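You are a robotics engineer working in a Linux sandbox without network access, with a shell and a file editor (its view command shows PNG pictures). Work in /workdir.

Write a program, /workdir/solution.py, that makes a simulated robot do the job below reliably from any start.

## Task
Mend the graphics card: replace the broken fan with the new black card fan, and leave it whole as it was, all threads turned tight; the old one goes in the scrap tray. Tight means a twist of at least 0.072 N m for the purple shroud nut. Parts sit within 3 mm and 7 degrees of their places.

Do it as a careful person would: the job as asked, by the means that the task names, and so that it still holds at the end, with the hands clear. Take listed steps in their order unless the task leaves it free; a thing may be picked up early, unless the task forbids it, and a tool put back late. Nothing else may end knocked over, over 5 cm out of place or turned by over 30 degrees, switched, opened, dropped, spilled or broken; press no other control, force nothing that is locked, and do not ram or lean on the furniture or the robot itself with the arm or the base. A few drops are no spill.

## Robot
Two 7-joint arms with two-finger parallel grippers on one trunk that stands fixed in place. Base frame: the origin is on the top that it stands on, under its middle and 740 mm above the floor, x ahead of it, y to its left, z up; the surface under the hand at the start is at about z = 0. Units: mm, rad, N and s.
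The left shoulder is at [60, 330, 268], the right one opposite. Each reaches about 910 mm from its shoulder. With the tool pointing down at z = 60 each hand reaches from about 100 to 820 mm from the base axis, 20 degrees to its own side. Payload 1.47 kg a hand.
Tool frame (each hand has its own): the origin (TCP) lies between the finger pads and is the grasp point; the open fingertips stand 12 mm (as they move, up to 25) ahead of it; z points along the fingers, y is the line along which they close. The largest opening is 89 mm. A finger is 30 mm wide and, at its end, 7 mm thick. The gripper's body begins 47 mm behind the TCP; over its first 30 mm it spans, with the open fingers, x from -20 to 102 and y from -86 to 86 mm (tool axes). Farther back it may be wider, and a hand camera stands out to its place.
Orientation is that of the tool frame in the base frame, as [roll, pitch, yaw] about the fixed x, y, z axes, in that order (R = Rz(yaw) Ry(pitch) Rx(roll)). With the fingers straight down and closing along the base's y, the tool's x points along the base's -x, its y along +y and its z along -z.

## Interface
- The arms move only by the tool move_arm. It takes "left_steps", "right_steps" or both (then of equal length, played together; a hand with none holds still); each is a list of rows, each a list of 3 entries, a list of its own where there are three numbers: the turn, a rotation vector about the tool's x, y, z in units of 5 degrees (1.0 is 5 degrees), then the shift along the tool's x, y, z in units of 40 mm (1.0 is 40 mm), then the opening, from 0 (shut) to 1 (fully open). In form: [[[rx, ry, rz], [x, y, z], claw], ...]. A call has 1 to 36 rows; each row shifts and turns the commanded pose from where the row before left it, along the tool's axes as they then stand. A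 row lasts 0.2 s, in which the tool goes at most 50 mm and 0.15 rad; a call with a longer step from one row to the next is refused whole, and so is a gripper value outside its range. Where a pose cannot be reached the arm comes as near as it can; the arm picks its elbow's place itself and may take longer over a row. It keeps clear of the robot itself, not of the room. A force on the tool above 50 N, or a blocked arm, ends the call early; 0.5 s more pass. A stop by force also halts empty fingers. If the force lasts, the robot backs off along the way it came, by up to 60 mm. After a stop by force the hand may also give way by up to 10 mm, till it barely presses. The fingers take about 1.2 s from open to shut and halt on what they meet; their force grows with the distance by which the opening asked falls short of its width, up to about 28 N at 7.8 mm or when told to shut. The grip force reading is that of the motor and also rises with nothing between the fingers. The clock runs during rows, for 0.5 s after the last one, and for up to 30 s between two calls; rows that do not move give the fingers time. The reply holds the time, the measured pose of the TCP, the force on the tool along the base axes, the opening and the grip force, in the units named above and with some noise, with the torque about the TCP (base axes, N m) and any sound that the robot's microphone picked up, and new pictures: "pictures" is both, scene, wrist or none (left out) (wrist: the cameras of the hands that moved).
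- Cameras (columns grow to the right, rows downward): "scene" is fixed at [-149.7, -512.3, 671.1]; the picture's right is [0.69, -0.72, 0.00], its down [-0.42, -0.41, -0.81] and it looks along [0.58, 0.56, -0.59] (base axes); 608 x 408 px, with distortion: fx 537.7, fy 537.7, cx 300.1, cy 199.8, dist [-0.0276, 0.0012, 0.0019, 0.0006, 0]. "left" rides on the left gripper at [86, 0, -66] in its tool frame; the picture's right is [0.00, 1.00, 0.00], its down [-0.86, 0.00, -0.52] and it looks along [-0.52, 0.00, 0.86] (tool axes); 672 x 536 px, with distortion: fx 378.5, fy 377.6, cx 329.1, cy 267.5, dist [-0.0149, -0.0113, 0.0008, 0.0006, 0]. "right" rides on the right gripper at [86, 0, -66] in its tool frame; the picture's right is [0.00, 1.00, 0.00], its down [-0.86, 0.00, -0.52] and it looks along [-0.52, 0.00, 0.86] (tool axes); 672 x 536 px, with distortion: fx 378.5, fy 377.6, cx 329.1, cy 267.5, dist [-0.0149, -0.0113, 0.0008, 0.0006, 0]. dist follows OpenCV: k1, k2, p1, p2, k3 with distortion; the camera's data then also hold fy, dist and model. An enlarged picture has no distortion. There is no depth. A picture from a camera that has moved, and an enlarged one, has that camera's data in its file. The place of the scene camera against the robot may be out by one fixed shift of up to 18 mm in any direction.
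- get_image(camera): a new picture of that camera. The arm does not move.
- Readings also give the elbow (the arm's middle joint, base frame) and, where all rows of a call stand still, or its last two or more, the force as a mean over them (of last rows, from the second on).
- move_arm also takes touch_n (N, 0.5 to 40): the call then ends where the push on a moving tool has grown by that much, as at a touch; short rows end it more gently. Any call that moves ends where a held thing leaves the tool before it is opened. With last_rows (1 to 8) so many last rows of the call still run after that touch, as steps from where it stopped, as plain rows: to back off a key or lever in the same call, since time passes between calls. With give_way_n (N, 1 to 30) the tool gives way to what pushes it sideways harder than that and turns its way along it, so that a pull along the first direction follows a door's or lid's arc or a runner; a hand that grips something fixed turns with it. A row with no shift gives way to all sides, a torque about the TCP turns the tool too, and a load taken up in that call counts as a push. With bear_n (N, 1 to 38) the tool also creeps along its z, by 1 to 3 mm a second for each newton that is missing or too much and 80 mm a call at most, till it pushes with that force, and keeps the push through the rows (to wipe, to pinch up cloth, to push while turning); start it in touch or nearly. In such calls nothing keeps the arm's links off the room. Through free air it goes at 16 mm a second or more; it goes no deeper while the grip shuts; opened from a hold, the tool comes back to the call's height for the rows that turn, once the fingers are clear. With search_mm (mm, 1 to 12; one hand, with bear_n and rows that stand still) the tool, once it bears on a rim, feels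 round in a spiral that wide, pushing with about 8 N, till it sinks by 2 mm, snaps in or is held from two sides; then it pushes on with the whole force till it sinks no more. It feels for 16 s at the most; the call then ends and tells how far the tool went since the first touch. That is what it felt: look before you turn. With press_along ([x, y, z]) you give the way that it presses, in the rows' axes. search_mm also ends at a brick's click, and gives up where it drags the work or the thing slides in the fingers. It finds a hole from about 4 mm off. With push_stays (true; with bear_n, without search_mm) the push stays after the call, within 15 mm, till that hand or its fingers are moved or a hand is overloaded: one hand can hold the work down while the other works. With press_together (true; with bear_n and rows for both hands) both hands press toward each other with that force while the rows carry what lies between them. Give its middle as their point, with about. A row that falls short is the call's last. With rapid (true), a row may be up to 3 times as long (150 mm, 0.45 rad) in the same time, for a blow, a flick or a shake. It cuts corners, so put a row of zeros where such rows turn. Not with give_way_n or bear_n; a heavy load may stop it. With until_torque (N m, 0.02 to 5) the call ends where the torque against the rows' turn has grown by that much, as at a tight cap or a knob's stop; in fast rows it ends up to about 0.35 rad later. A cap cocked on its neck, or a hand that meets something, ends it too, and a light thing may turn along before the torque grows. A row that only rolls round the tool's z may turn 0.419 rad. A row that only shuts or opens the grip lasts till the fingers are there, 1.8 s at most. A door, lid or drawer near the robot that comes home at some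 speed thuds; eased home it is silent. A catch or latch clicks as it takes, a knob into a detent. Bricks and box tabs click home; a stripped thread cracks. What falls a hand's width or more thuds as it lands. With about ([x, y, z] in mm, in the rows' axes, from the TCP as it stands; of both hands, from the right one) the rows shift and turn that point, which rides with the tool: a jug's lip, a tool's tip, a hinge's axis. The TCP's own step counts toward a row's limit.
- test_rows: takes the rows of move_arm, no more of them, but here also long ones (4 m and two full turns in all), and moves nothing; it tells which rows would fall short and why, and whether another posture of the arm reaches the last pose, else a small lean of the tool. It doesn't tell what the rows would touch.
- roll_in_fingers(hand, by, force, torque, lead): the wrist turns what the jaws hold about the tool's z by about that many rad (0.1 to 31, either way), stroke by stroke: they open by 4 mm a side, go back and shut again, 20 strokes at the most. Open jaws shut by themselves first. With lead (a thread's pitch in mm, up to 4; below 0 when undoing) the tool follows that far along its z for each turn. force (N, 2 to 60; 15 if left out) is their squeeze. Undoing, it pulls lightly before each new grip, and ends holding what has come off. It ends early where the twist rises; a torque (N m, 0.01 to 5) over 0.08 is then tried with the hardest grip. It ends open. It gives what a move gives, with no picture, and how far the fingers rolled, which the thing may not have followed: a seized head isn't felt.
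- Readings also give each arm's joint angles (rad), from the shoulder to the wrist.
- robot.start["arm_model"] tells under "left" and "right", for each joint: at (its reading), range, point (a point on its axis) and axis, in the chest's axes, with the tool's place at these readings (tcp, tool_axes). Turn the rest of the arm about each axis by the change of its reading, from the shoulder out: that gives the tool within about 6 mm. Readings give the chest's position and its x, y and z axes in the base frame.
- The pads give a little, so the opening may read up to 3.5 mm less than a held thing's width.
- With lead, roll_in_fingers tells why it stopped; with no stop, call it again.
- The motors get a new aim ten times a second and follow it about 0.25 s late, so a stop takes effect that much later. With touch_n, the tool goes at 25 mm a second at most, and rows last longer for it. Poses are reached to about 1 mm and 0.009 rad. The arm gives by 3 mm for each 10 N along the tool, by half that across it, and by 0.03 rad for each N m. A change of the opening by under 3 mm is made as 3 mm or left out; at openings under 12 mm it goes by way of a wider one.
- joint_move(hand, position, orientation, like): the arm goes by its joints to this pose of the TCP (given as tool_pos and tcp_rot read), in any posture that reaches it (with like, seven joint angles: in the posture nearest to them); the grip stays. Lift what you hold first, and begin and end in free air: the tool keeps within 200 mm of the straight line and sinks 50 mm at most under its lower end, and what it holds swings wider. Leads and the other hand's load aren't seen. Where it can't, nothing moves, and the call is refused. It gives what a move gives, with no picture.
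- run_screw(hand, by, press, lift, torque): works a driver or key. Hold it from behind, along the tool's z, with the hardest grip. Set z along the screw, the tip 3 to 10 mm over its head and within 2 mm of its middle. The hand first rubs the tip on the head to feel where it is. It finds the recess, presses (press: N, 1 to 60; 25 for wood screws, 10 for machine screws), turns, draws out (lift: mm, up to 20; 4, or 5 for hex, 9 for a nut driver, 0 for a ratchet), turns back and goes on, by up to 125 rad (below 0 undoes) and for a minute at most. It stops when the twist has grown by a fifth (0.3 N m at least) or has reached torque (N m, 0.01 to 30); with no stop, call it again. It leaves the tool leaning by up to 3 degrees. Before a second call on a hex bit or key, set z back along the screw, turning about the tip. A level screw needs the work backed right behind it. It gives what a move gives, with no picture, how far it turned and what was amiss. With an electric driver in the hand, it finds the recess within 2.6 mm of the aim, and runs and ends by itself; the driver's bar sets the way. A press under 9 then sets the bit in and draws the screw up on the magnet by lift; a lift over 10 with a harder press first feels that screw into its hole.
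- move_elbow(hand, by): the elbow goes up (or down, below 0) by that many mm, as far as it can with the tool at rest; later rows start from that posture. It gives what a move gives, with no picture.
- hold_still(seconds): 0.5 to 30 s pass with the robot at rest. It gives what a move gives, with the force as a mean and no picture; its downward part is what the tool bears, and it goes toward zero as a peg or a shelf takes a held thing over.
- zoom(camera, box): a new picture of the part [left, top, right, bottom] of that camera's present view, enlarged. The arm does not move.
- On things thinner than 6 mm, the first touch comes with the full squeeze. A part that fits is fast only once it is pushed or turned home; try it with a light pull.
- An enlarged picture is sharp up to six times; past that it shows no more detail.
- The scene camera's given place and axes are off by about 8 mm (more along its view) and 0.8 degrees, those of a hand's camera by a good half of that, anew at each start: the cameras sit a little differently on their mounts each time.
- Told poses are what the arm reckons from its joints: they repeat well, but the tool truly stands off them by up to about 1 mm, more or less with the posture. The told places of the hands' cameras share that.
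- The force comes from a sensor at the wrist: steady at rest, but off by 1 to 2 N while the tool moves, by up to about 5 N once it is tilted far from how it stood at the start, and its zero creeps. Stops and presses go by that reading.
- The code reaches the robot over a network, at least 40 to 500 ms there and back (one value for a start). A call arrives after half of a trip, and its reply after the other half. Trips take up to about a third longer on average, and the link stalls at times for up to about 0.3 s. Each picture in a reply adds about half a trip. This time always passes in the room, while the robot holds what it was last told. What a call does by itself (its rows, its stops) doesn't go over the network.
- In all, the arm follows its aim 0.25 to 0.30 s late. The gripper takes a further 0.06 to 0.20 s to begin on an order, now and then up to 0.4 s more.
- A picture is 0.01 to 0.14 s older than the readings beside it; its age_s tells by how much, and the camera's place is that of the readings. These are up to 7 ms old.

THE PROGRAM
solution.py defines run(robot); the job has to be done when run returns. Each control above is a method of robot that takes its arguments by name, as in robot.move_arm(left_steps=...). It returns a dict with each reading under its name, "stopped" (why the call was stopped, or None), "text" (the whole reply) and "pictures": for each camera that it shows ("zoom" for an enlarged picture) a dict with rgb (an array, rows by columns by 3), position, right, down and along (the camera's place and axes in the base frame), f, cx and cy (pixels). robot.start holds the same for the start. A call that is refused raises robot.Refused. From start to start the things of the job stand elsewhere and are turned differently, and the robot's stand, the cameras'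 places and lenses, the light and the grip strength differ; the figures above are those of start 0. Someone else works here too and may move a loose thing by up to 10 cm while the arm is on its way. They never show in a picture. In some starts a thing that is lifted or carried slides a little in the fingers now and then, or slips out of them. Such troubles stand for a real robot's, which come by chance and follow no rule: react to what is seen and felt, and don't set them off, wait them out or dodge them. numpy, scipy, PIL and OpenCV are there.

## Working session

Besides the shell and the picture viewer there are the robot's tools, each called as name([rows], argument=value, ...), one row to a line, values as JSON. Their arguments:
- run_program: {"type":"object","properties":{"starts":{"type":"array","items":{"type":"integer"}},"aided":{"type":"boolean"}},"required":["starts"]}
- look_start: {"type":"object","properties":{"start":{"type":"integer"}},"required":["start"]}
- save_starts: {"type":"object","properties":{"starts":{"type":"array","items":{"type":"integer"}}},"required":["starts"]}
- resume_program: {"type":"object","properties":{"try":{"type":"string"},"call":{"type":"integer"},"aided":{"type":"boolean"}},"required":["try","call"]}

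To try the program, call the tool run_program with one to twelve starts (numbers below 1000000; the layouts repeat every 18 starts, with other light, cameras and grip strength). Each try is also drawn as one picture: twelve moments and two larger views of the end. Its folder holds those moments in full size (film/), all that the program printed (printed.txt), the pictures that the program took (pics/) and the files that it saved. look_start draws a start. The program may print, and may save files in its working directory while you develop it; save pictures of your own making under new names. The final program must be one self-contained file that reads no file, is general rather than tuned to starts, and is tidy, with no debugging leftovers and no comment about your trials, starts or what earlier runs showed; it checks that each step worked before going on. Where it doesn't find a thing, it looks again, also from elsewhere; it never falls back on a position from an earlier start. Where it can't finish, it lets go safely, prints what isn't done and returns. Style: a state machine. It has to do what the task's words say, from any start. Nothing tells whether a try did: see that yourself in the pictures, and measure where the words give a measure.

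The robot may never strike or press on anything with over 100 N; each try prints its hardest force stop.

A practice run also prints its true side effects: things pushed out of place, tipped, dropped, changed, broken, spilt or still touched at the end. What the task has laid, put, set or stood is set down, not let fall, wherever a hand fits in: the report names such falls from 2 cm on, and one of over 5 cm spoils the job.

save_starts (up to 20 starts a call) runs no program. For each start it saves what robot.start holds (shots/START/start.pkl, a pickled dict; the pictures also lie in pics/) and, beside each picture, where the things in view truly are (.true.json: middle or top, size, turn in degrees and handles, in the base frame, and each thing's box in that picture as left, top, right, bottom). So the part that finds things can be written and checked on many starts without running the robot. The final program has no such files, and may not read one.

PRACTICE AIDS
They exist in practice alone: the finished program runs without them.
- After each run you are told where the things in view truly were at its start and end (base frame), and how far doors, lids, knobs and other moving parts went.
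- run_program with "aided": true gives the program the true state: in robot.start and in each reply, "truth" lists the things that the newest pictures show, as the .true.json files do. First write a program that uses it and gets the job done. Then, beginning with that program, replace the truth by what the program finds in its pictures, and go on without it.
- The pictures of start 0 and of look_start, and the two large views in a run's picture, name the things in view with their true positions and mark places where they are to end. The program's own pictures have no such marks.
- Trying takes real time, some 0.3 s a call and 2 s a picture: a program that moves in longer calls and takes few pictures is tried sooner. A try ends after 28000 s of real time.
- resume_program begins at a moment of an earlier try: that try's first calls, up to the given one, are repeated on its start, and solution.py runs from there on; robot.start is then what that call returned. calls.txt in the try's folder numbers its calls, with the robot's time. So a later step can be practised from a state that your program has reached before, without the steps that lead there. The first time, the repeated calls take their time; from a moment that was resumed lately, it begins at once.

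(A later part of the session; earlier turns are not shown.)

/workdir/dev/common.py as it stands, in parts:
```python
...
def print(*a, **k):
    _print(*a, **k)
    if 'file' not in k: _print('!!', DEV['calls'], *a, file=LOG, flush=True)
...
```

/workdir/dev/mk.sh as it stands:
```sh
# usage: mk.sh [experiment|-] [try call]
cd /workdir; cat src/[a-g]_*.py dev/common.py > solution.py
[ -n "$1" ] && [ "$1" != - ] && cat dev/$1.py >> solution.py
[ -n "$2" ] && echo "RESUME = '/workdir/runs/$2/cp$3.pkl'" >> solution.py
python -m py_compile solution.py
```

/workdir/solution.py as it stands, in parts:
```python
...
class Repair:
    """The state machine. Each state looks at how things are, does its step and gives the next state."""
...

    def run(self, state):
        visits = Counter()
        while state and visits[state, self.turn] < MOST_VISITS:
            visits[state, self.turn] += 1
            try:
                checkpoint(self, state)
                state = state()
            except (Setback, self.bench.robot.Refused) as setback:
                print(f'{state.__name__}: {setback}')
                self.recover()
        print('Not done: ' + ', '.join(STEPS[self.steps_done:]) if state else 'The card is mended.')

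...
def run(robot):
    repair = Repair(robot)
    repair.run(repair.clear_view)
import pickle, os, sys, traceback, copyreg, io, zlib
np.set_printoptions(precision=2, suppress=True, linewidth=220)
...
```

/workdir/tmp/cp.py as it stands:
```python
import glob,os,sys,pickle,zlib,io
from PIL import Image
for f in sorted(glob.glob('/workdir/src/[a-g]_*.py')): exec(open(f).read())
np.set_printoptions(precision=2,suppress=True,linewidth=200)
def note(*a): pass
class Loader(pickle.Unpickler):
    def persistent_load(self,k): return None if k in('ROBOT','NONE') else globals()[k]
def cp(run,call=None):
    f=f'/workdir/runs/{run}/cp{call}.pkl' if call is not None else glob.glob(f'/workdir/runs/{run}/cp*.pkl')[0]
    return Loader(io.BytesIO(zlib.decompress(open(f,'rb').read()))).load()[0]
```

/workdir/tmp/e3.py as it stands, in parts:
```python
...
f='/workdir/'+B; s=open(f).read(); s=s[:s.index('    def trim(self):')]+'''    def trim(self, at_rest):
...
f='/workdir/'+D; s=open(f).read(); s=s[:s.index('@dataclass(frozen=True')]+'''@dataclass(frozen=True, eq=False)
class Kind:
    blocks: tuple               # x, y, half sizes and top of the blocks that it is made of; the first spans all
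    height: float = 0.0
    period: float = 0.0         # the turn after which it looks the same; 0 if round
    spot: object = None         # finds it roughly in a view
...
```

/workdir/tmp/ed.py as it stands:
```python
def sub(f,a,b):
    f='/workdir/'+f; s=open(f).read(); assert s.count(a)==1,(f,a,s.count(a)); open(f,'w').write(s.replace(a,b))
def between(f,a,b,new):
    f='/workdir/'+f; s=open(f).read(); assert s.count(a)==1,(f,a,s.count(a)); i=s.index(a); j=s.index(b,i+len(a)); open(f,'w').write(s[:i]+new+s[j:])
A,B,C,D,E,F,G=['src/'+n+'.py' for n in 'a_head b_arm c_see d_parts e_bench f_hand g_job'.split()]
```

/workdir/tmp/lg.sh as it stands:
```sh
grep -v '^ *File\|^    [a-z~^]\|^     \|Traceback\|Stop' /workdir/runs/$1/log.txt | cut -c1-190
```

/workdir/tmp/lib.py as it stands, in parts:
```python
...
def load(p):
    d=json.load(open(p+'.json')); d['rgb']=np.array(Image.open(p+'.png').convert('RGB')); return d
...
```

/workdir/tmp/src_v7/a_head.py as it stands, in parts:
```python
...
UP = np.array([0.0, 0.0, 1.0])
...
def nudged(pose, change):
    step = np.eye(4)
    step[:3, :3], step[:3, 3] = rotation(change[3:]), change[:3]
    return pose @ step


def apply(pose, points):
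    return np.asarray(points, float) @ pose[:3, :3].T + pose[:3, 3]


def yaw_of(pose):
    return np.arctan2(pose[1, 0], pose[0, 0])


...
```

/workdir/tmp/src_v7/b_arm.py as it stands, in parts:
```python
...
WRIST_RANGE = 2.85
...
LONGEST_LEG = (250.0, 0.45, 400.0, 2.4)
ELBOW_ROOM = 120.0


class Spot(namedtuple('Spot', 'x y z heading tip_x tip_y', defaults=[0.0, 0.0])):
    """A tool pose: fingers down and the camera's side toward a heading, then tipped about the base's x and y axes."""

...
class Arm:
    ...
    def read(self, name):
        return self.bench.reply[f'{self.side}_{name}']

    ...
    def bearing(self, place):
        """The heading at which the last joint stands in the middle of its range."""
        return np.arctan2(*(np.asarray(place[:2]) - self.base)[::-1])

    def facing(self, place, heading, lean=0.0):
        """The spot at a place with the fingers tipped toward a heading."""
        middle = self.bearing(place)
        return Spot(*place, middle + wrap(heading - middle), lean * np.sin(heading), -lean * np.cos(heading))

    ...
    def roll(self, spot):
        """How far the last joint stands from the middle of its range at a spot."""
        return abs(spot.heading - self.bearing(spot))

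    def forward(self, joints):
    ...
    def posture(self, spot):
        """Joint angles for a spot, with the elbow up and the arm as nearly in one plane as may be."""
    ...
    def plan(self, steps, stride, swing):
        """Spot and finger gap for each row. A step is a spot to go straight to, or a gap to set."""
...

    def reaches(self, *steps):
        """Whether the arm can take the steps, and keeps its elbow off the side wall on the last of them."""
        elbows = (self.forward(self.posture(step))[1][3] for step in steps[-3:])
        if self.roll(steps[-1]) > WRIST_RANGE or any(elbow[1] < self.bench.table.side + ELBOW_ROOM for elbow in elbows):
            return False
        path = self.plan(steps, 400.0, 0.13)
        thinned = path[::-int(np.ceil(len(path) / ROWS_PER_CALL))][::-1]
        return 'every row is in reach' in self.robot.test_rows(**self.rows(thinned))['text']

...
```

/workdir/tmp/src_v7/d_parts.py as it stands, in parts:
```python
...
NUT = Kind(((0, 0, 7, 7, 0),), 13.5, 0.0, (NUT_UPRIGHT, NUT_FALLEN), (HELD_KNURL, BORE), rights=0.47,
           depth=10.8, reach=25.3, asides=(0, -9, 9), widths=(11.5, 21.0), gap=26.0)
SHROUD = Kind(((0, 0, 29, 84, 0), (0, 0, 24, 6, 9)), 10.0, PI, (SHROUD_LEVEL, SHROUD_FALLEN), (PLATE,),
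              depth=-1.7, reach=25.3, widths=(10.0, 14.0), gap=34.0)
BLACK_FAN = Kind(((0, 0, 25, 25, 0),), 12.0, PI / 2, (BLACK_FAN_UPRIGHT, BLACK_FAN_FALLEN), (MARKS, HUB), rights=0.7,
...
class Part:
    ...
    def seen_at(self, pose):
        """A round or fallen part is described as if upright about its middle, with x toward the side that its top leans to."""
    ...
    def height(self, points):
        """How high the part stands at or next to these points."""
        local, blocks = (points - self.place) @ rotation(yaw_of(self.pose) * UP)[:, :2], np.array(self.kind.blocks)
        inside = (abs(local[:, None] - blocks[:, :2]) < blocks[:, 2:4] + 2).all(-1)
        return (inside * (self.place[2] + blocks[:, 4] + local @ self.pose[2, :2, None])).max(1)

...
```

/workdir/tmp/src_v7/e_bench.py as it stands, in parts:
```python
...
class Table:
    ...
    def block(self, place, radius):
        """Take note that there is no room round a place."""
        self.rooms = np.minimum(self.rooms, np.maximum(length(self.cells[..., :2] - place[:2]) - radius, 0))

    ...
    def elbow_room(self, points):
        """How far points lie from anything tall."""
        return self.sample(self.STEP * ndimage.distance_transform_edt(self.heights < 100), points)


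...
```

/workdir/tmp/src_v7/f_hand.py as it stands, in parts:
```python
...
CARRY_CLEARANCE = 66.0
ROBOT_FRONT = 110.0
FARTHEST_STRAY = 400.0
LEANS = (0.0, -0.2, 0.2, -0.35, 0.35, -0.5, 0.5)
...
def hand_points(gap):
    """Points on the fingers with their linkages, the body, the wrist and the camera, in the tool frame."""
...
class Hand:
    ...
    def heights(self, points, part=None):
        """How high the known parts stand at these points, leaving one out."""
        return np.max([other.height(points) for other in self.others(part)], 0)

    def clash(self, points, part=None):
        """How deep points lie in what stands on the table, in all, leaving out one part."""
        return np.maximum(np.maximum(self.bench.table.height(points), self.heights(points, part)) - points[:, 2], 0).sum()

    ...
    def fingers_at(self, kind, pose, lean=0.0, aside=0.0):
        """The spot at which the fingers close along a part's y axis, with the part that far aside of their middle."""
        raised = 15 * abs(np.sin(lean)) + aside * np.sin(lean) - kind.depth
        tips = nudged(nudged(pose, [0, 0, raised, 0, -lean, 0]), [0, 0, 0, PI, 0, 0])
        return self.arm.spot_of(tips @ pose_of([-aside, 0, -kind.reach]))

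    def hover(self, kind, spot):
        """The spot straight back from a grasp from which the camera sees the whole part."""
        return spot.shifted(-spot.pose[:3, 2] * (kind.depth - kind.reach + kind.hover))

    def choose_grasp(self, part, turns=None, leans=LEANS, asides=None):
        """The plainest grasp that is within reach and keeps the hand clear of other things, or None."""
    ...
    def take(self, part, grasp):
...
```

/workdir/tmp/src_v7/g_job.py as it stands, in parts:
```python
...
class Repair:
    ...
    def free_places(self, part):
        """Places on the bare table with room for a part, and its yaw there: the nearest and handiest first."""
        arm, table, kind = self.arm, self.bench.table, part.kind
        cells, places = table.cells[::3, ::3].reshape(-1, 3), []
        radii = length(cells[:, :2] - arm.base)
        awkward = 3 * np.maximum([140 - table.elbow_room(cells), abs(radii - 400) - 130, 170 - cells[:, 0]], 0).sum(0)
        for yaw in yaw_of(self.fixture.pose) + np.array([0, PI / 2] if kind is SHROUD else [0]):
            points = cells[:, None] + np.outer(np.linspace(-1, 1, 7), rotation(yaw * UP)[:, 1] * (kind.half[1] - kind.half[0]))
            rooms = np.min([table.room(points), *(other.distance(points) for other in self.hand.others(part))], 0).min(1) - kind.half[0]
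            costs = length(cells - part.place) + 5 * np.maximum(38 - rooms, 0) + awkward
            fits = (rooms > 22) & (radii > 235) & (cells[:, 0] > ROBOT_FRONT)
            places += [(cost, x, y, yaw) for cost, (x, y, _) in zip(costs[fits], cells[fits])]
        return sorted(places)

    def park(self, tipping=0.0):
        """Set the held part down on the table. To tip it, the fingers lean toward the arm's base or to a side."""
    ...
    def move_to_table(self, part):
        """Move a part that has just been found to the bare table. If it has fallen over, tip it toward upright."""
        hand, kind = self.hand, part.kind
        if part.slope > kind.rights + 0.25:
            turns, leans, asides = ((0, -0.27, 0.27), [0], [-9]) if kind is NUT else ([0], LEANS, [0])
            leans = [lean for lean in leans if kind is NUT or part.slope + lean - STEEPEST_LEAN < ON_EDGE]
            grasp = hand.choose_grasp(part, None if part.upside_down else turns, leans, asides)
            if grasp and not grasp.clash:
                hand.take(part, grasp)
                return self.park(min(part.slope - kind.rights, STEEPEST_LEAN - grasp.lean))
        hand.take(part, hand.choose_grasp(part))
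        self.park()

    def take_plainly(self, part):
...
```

```bash
cd /workdir; cat > tmp/t21.py <<'EOF'
exec(open('/workdir/tmp/cp.py').read())
r=cp('047_start273',786); h=r.hand; a=r.arm; nut=r.nuts[0]
F=[]
import pickle
with open('/workdir/runs/047_start273/fits.pkl','rb') as f:
    while True:
        try: F.append(pickle.load(f))
        except EOFError: break
x=[q for q in F if q['call']==792][-1]
nut.seen_at(x['found']); print(nut.place, nut.slope, yaw_of(nut.pose), a.bearing(nut.place))
P=hand_points(26)
for turn in (0,-0.27,0.27):
    s=h.fingers_at(NUT,nudged(nut.pose,[0,0,0,0,0,turn]),0,-9); p=apply(s.pose,P)
    d=np.maximum(r.bench.table.height(p),h.heights(p,nut))-p[:,2]
    print(np.array(s),h.clash(p,nut),P[d>0],p[d>0],d[d>0], h.clash(apply(h.hover(NUT,s).pose,P)))
print([np.array(s) for s in h.failed])
t=r.bench.table
print(t.heights[(np.arange(360,460,10)+200)//5][:,(np.arange(-200,-90,10)+700)//5])
EOF
python tmp/t21.py; sed -n 786,800p runs/047_start273/calls.txt | tr '\n' ';'
```

```text
[ 294.53 -189.24   14.  ] 1.6201306708557723 0.5589638860283717 0.5408651490328604
[ 302.16 -184.47   28.5     0.56   -0.     -0.  ] 103.1483992385142 [[ 80.  22. -48.]
 [112. -22. -48.]
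 [112.  22. -48.]] [[ 381.65 -160.69   76.5 ]
 [ 385.45 -106.42   76.5 ]
 [ 408.78 -143.72   76.5 ]] [ 3.46 14.85 84.85] 4.346115208955894
[ 303.16 -186.67   28.5     0.29   -0.     -0.  ] 166.9148482409981 [[ 80.  22. -48.]
 [112. -22. -48.]
 [112.  22. -48.]] [[ 386.11 -184.97   76.5 ]
 [ 404.25 -133.67   76.5 ]
 [ 416.78 -175.85   76.5 ]] [ 1.83 71.24 93.85] 13.349756998198899
[ 300.61 -182.6    28.5     0.83   -0.     -0.  ] 36.00716519893207 [[112.  22. -48.]] [[ 392.5 -114.9   76.5]] [36.01] 0.0
[array([ 342.38, -185.06,   32.23,    3.11,   -0.02,   -0.5 ])]
[[  0.   0.   0.   0.  15.  15.  15.  15.  15.  15.  15.]
 [ 30.  30.  30.  30.  45.  45.  45.  45.  45.  45.  45.]
 [ 60.  60.  60.  60.  75.  75.  75.  75.  75.  75.  75.]
 [ 90.  90.  90.  90. 105. 105. 105. 105. 105. 105. 105.]
 [120. 120. 120. 120. 135. 135. 135. 135. 135. 135. 135.]
 [150. 150. 150. 150. 165. 165. 165. 165. 165. 165. 165.]
 [180. 180. 180. 180. 195. 195. 195. 195. 195. 195. 195.]
 [210. 210. 210. 210. 225. 225. 225. 225. 225. 225. 225.]
 [240. 240. 240. 240. 255. 255. 255. 255. 255. 255. 255.]
 [270. 270. 270. 270. 285. 285. 285. 285. 285. 285. 285.]]
786 1354.1 s move_arm;787 1354.4 s test_rows;788 1354.5 s test_rows;789 1357.7 s move_arm;790 1357.8 s zoom;791 1361.1 s move_arm;792 1361.1 s zoom;793 1362.2 s test_rows;794 1362.3 s test_rows;795 1362.6 s test_rows;796 1364.6 s move_arm;797 1369.0 s move_arm;798 1370.4 s move_arm;799 1374.3 s test_rows;800 1376.3 s move_arm;
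```

```bash
cd /workdir; cat > tmp/e1.py <<'EOF'
from ed import *
between(B,'    def reaches(self, *steps):','        path = self.plan(steps, 400.0','''    def has_room(self, spot):
        """Whether the elbow keeps off the side wall at a spot, and the forearm over what stands on the table."""
        table, (elbow, wrist) = self.bench.table, self.forward(self.posture(spot))[1][3:5]
        forearm = np.linspace(elbow + FOREARM_SIDES, wrist + FOREARM_SIDES, 10)
        low = forearm[(forearm[..., 0] > 2 * ROBOT_FRONT) & (forearm[..., 2] < TALLEST_THING)]
        return elbow[1] > table.side + ELBOW_ROOM and (table.height(low) < low[:, 2]).all()

    def reaches(self, *steps):
        """Whether the arm can take the steps, and has room on the last of them."""
        if self.roll(steps[-1]) > WRIST_RANGE or not all(map(self.has_room, steps[-3:])):
            return False
''')
sub(B,'''ELBOW_ROOM = 120.0
''','''ELBOW_ROOM = 120.0
FOREARM_SIDES = np.array([(0, 0, -85), (70, 0, -45), (0, 70, -45), (0, -70, -45)])
ROBOT_FRONT = 110.0
TALLEST_THING = 290.0
''')
sub(F,'''ROBOT_FRONT = 110.0
''','')
sub(D,'depth=-1.7, reach=25.3, widths=(10.0, 14.0), gap=34.0)','depth=-1.7, reach=25.3, asides=(0, -14, 14), widths=(10.0, 14.0), gap=28.0)')
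sub(G,'''        awkward = 3 * np.maximum([140 - table.elbow_room(cells), abs(radii - 400) - 130, 170 - cells[:, 0]], 0).sum(0)
''','''        cramped = (190 if part.fallen else 140) - table.elbow_room(cells)
        awkward = 3 * np.maximum([cramped, abs(radii - 400) - 130, 170 - cells[:, 0]], 0).sum(0)
''')
sub(G,'''        hand.take(part, hand.choose_grasp(part))
        self.park()
''','''        if part.fallen:
            self.bench.table.block(part.place, 20)
        hand.take(part, hand.choose_grasp(part))
        self.park()
''')
EOF
cd tmp && python e1.py && cd .. && cat > tmp/t22.py <<'EOF'
exec(open('/workdir/tmp/cp.py').read())
import re
r=cp('047_start276',672); print('276 tipping spot', [r.arm.has_room(Spot(265.03,124.0,z,3.08,0.07,1.10)) for z in (27,127)])
for d in sorted(glob.glob('/workdir/runs/04[467]_start*')):
    run=os.path.basename(d); last=max(int(f[2:-4]) for f in os.listdir(d) if f.startswith('cp'))
    if last<200: continue
    r=cp(run,last); log=open(d+'/log.txt').read()
    spots=[Spot(*map(float,m.split())) for m in re.findall(r'spot \[([^]]*)\]',log)+re.findall(r'park [a-z ]+ \[[^]]*\] \[([^]]*)\]',log)]
    spots+=[r.arm.facing(r.tray.place*[1,1,0]+30*UP,0)]
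    bad=[np.array(s) for s in spots if not r.arm.has_room(s)]
    if bad: print(run,len(spots),bad)
EOF
python tmp/t22.py
```

```text
276 tipping spot [np.False_, np.False_]
047_start276 44 [array([265.03, 124.  ,  27.68,   3.08,   0.07,   1.1 ]), array([266.07, 123.93,  26.94,   3.08,   0.07,   1.1 ]), array([265.29, 123.98,  27.72,   3.08,   0.07,   1.1 ]), array([265.32, 123.98,  27.72,   3.08,   0.07,   1.1 ])]
```

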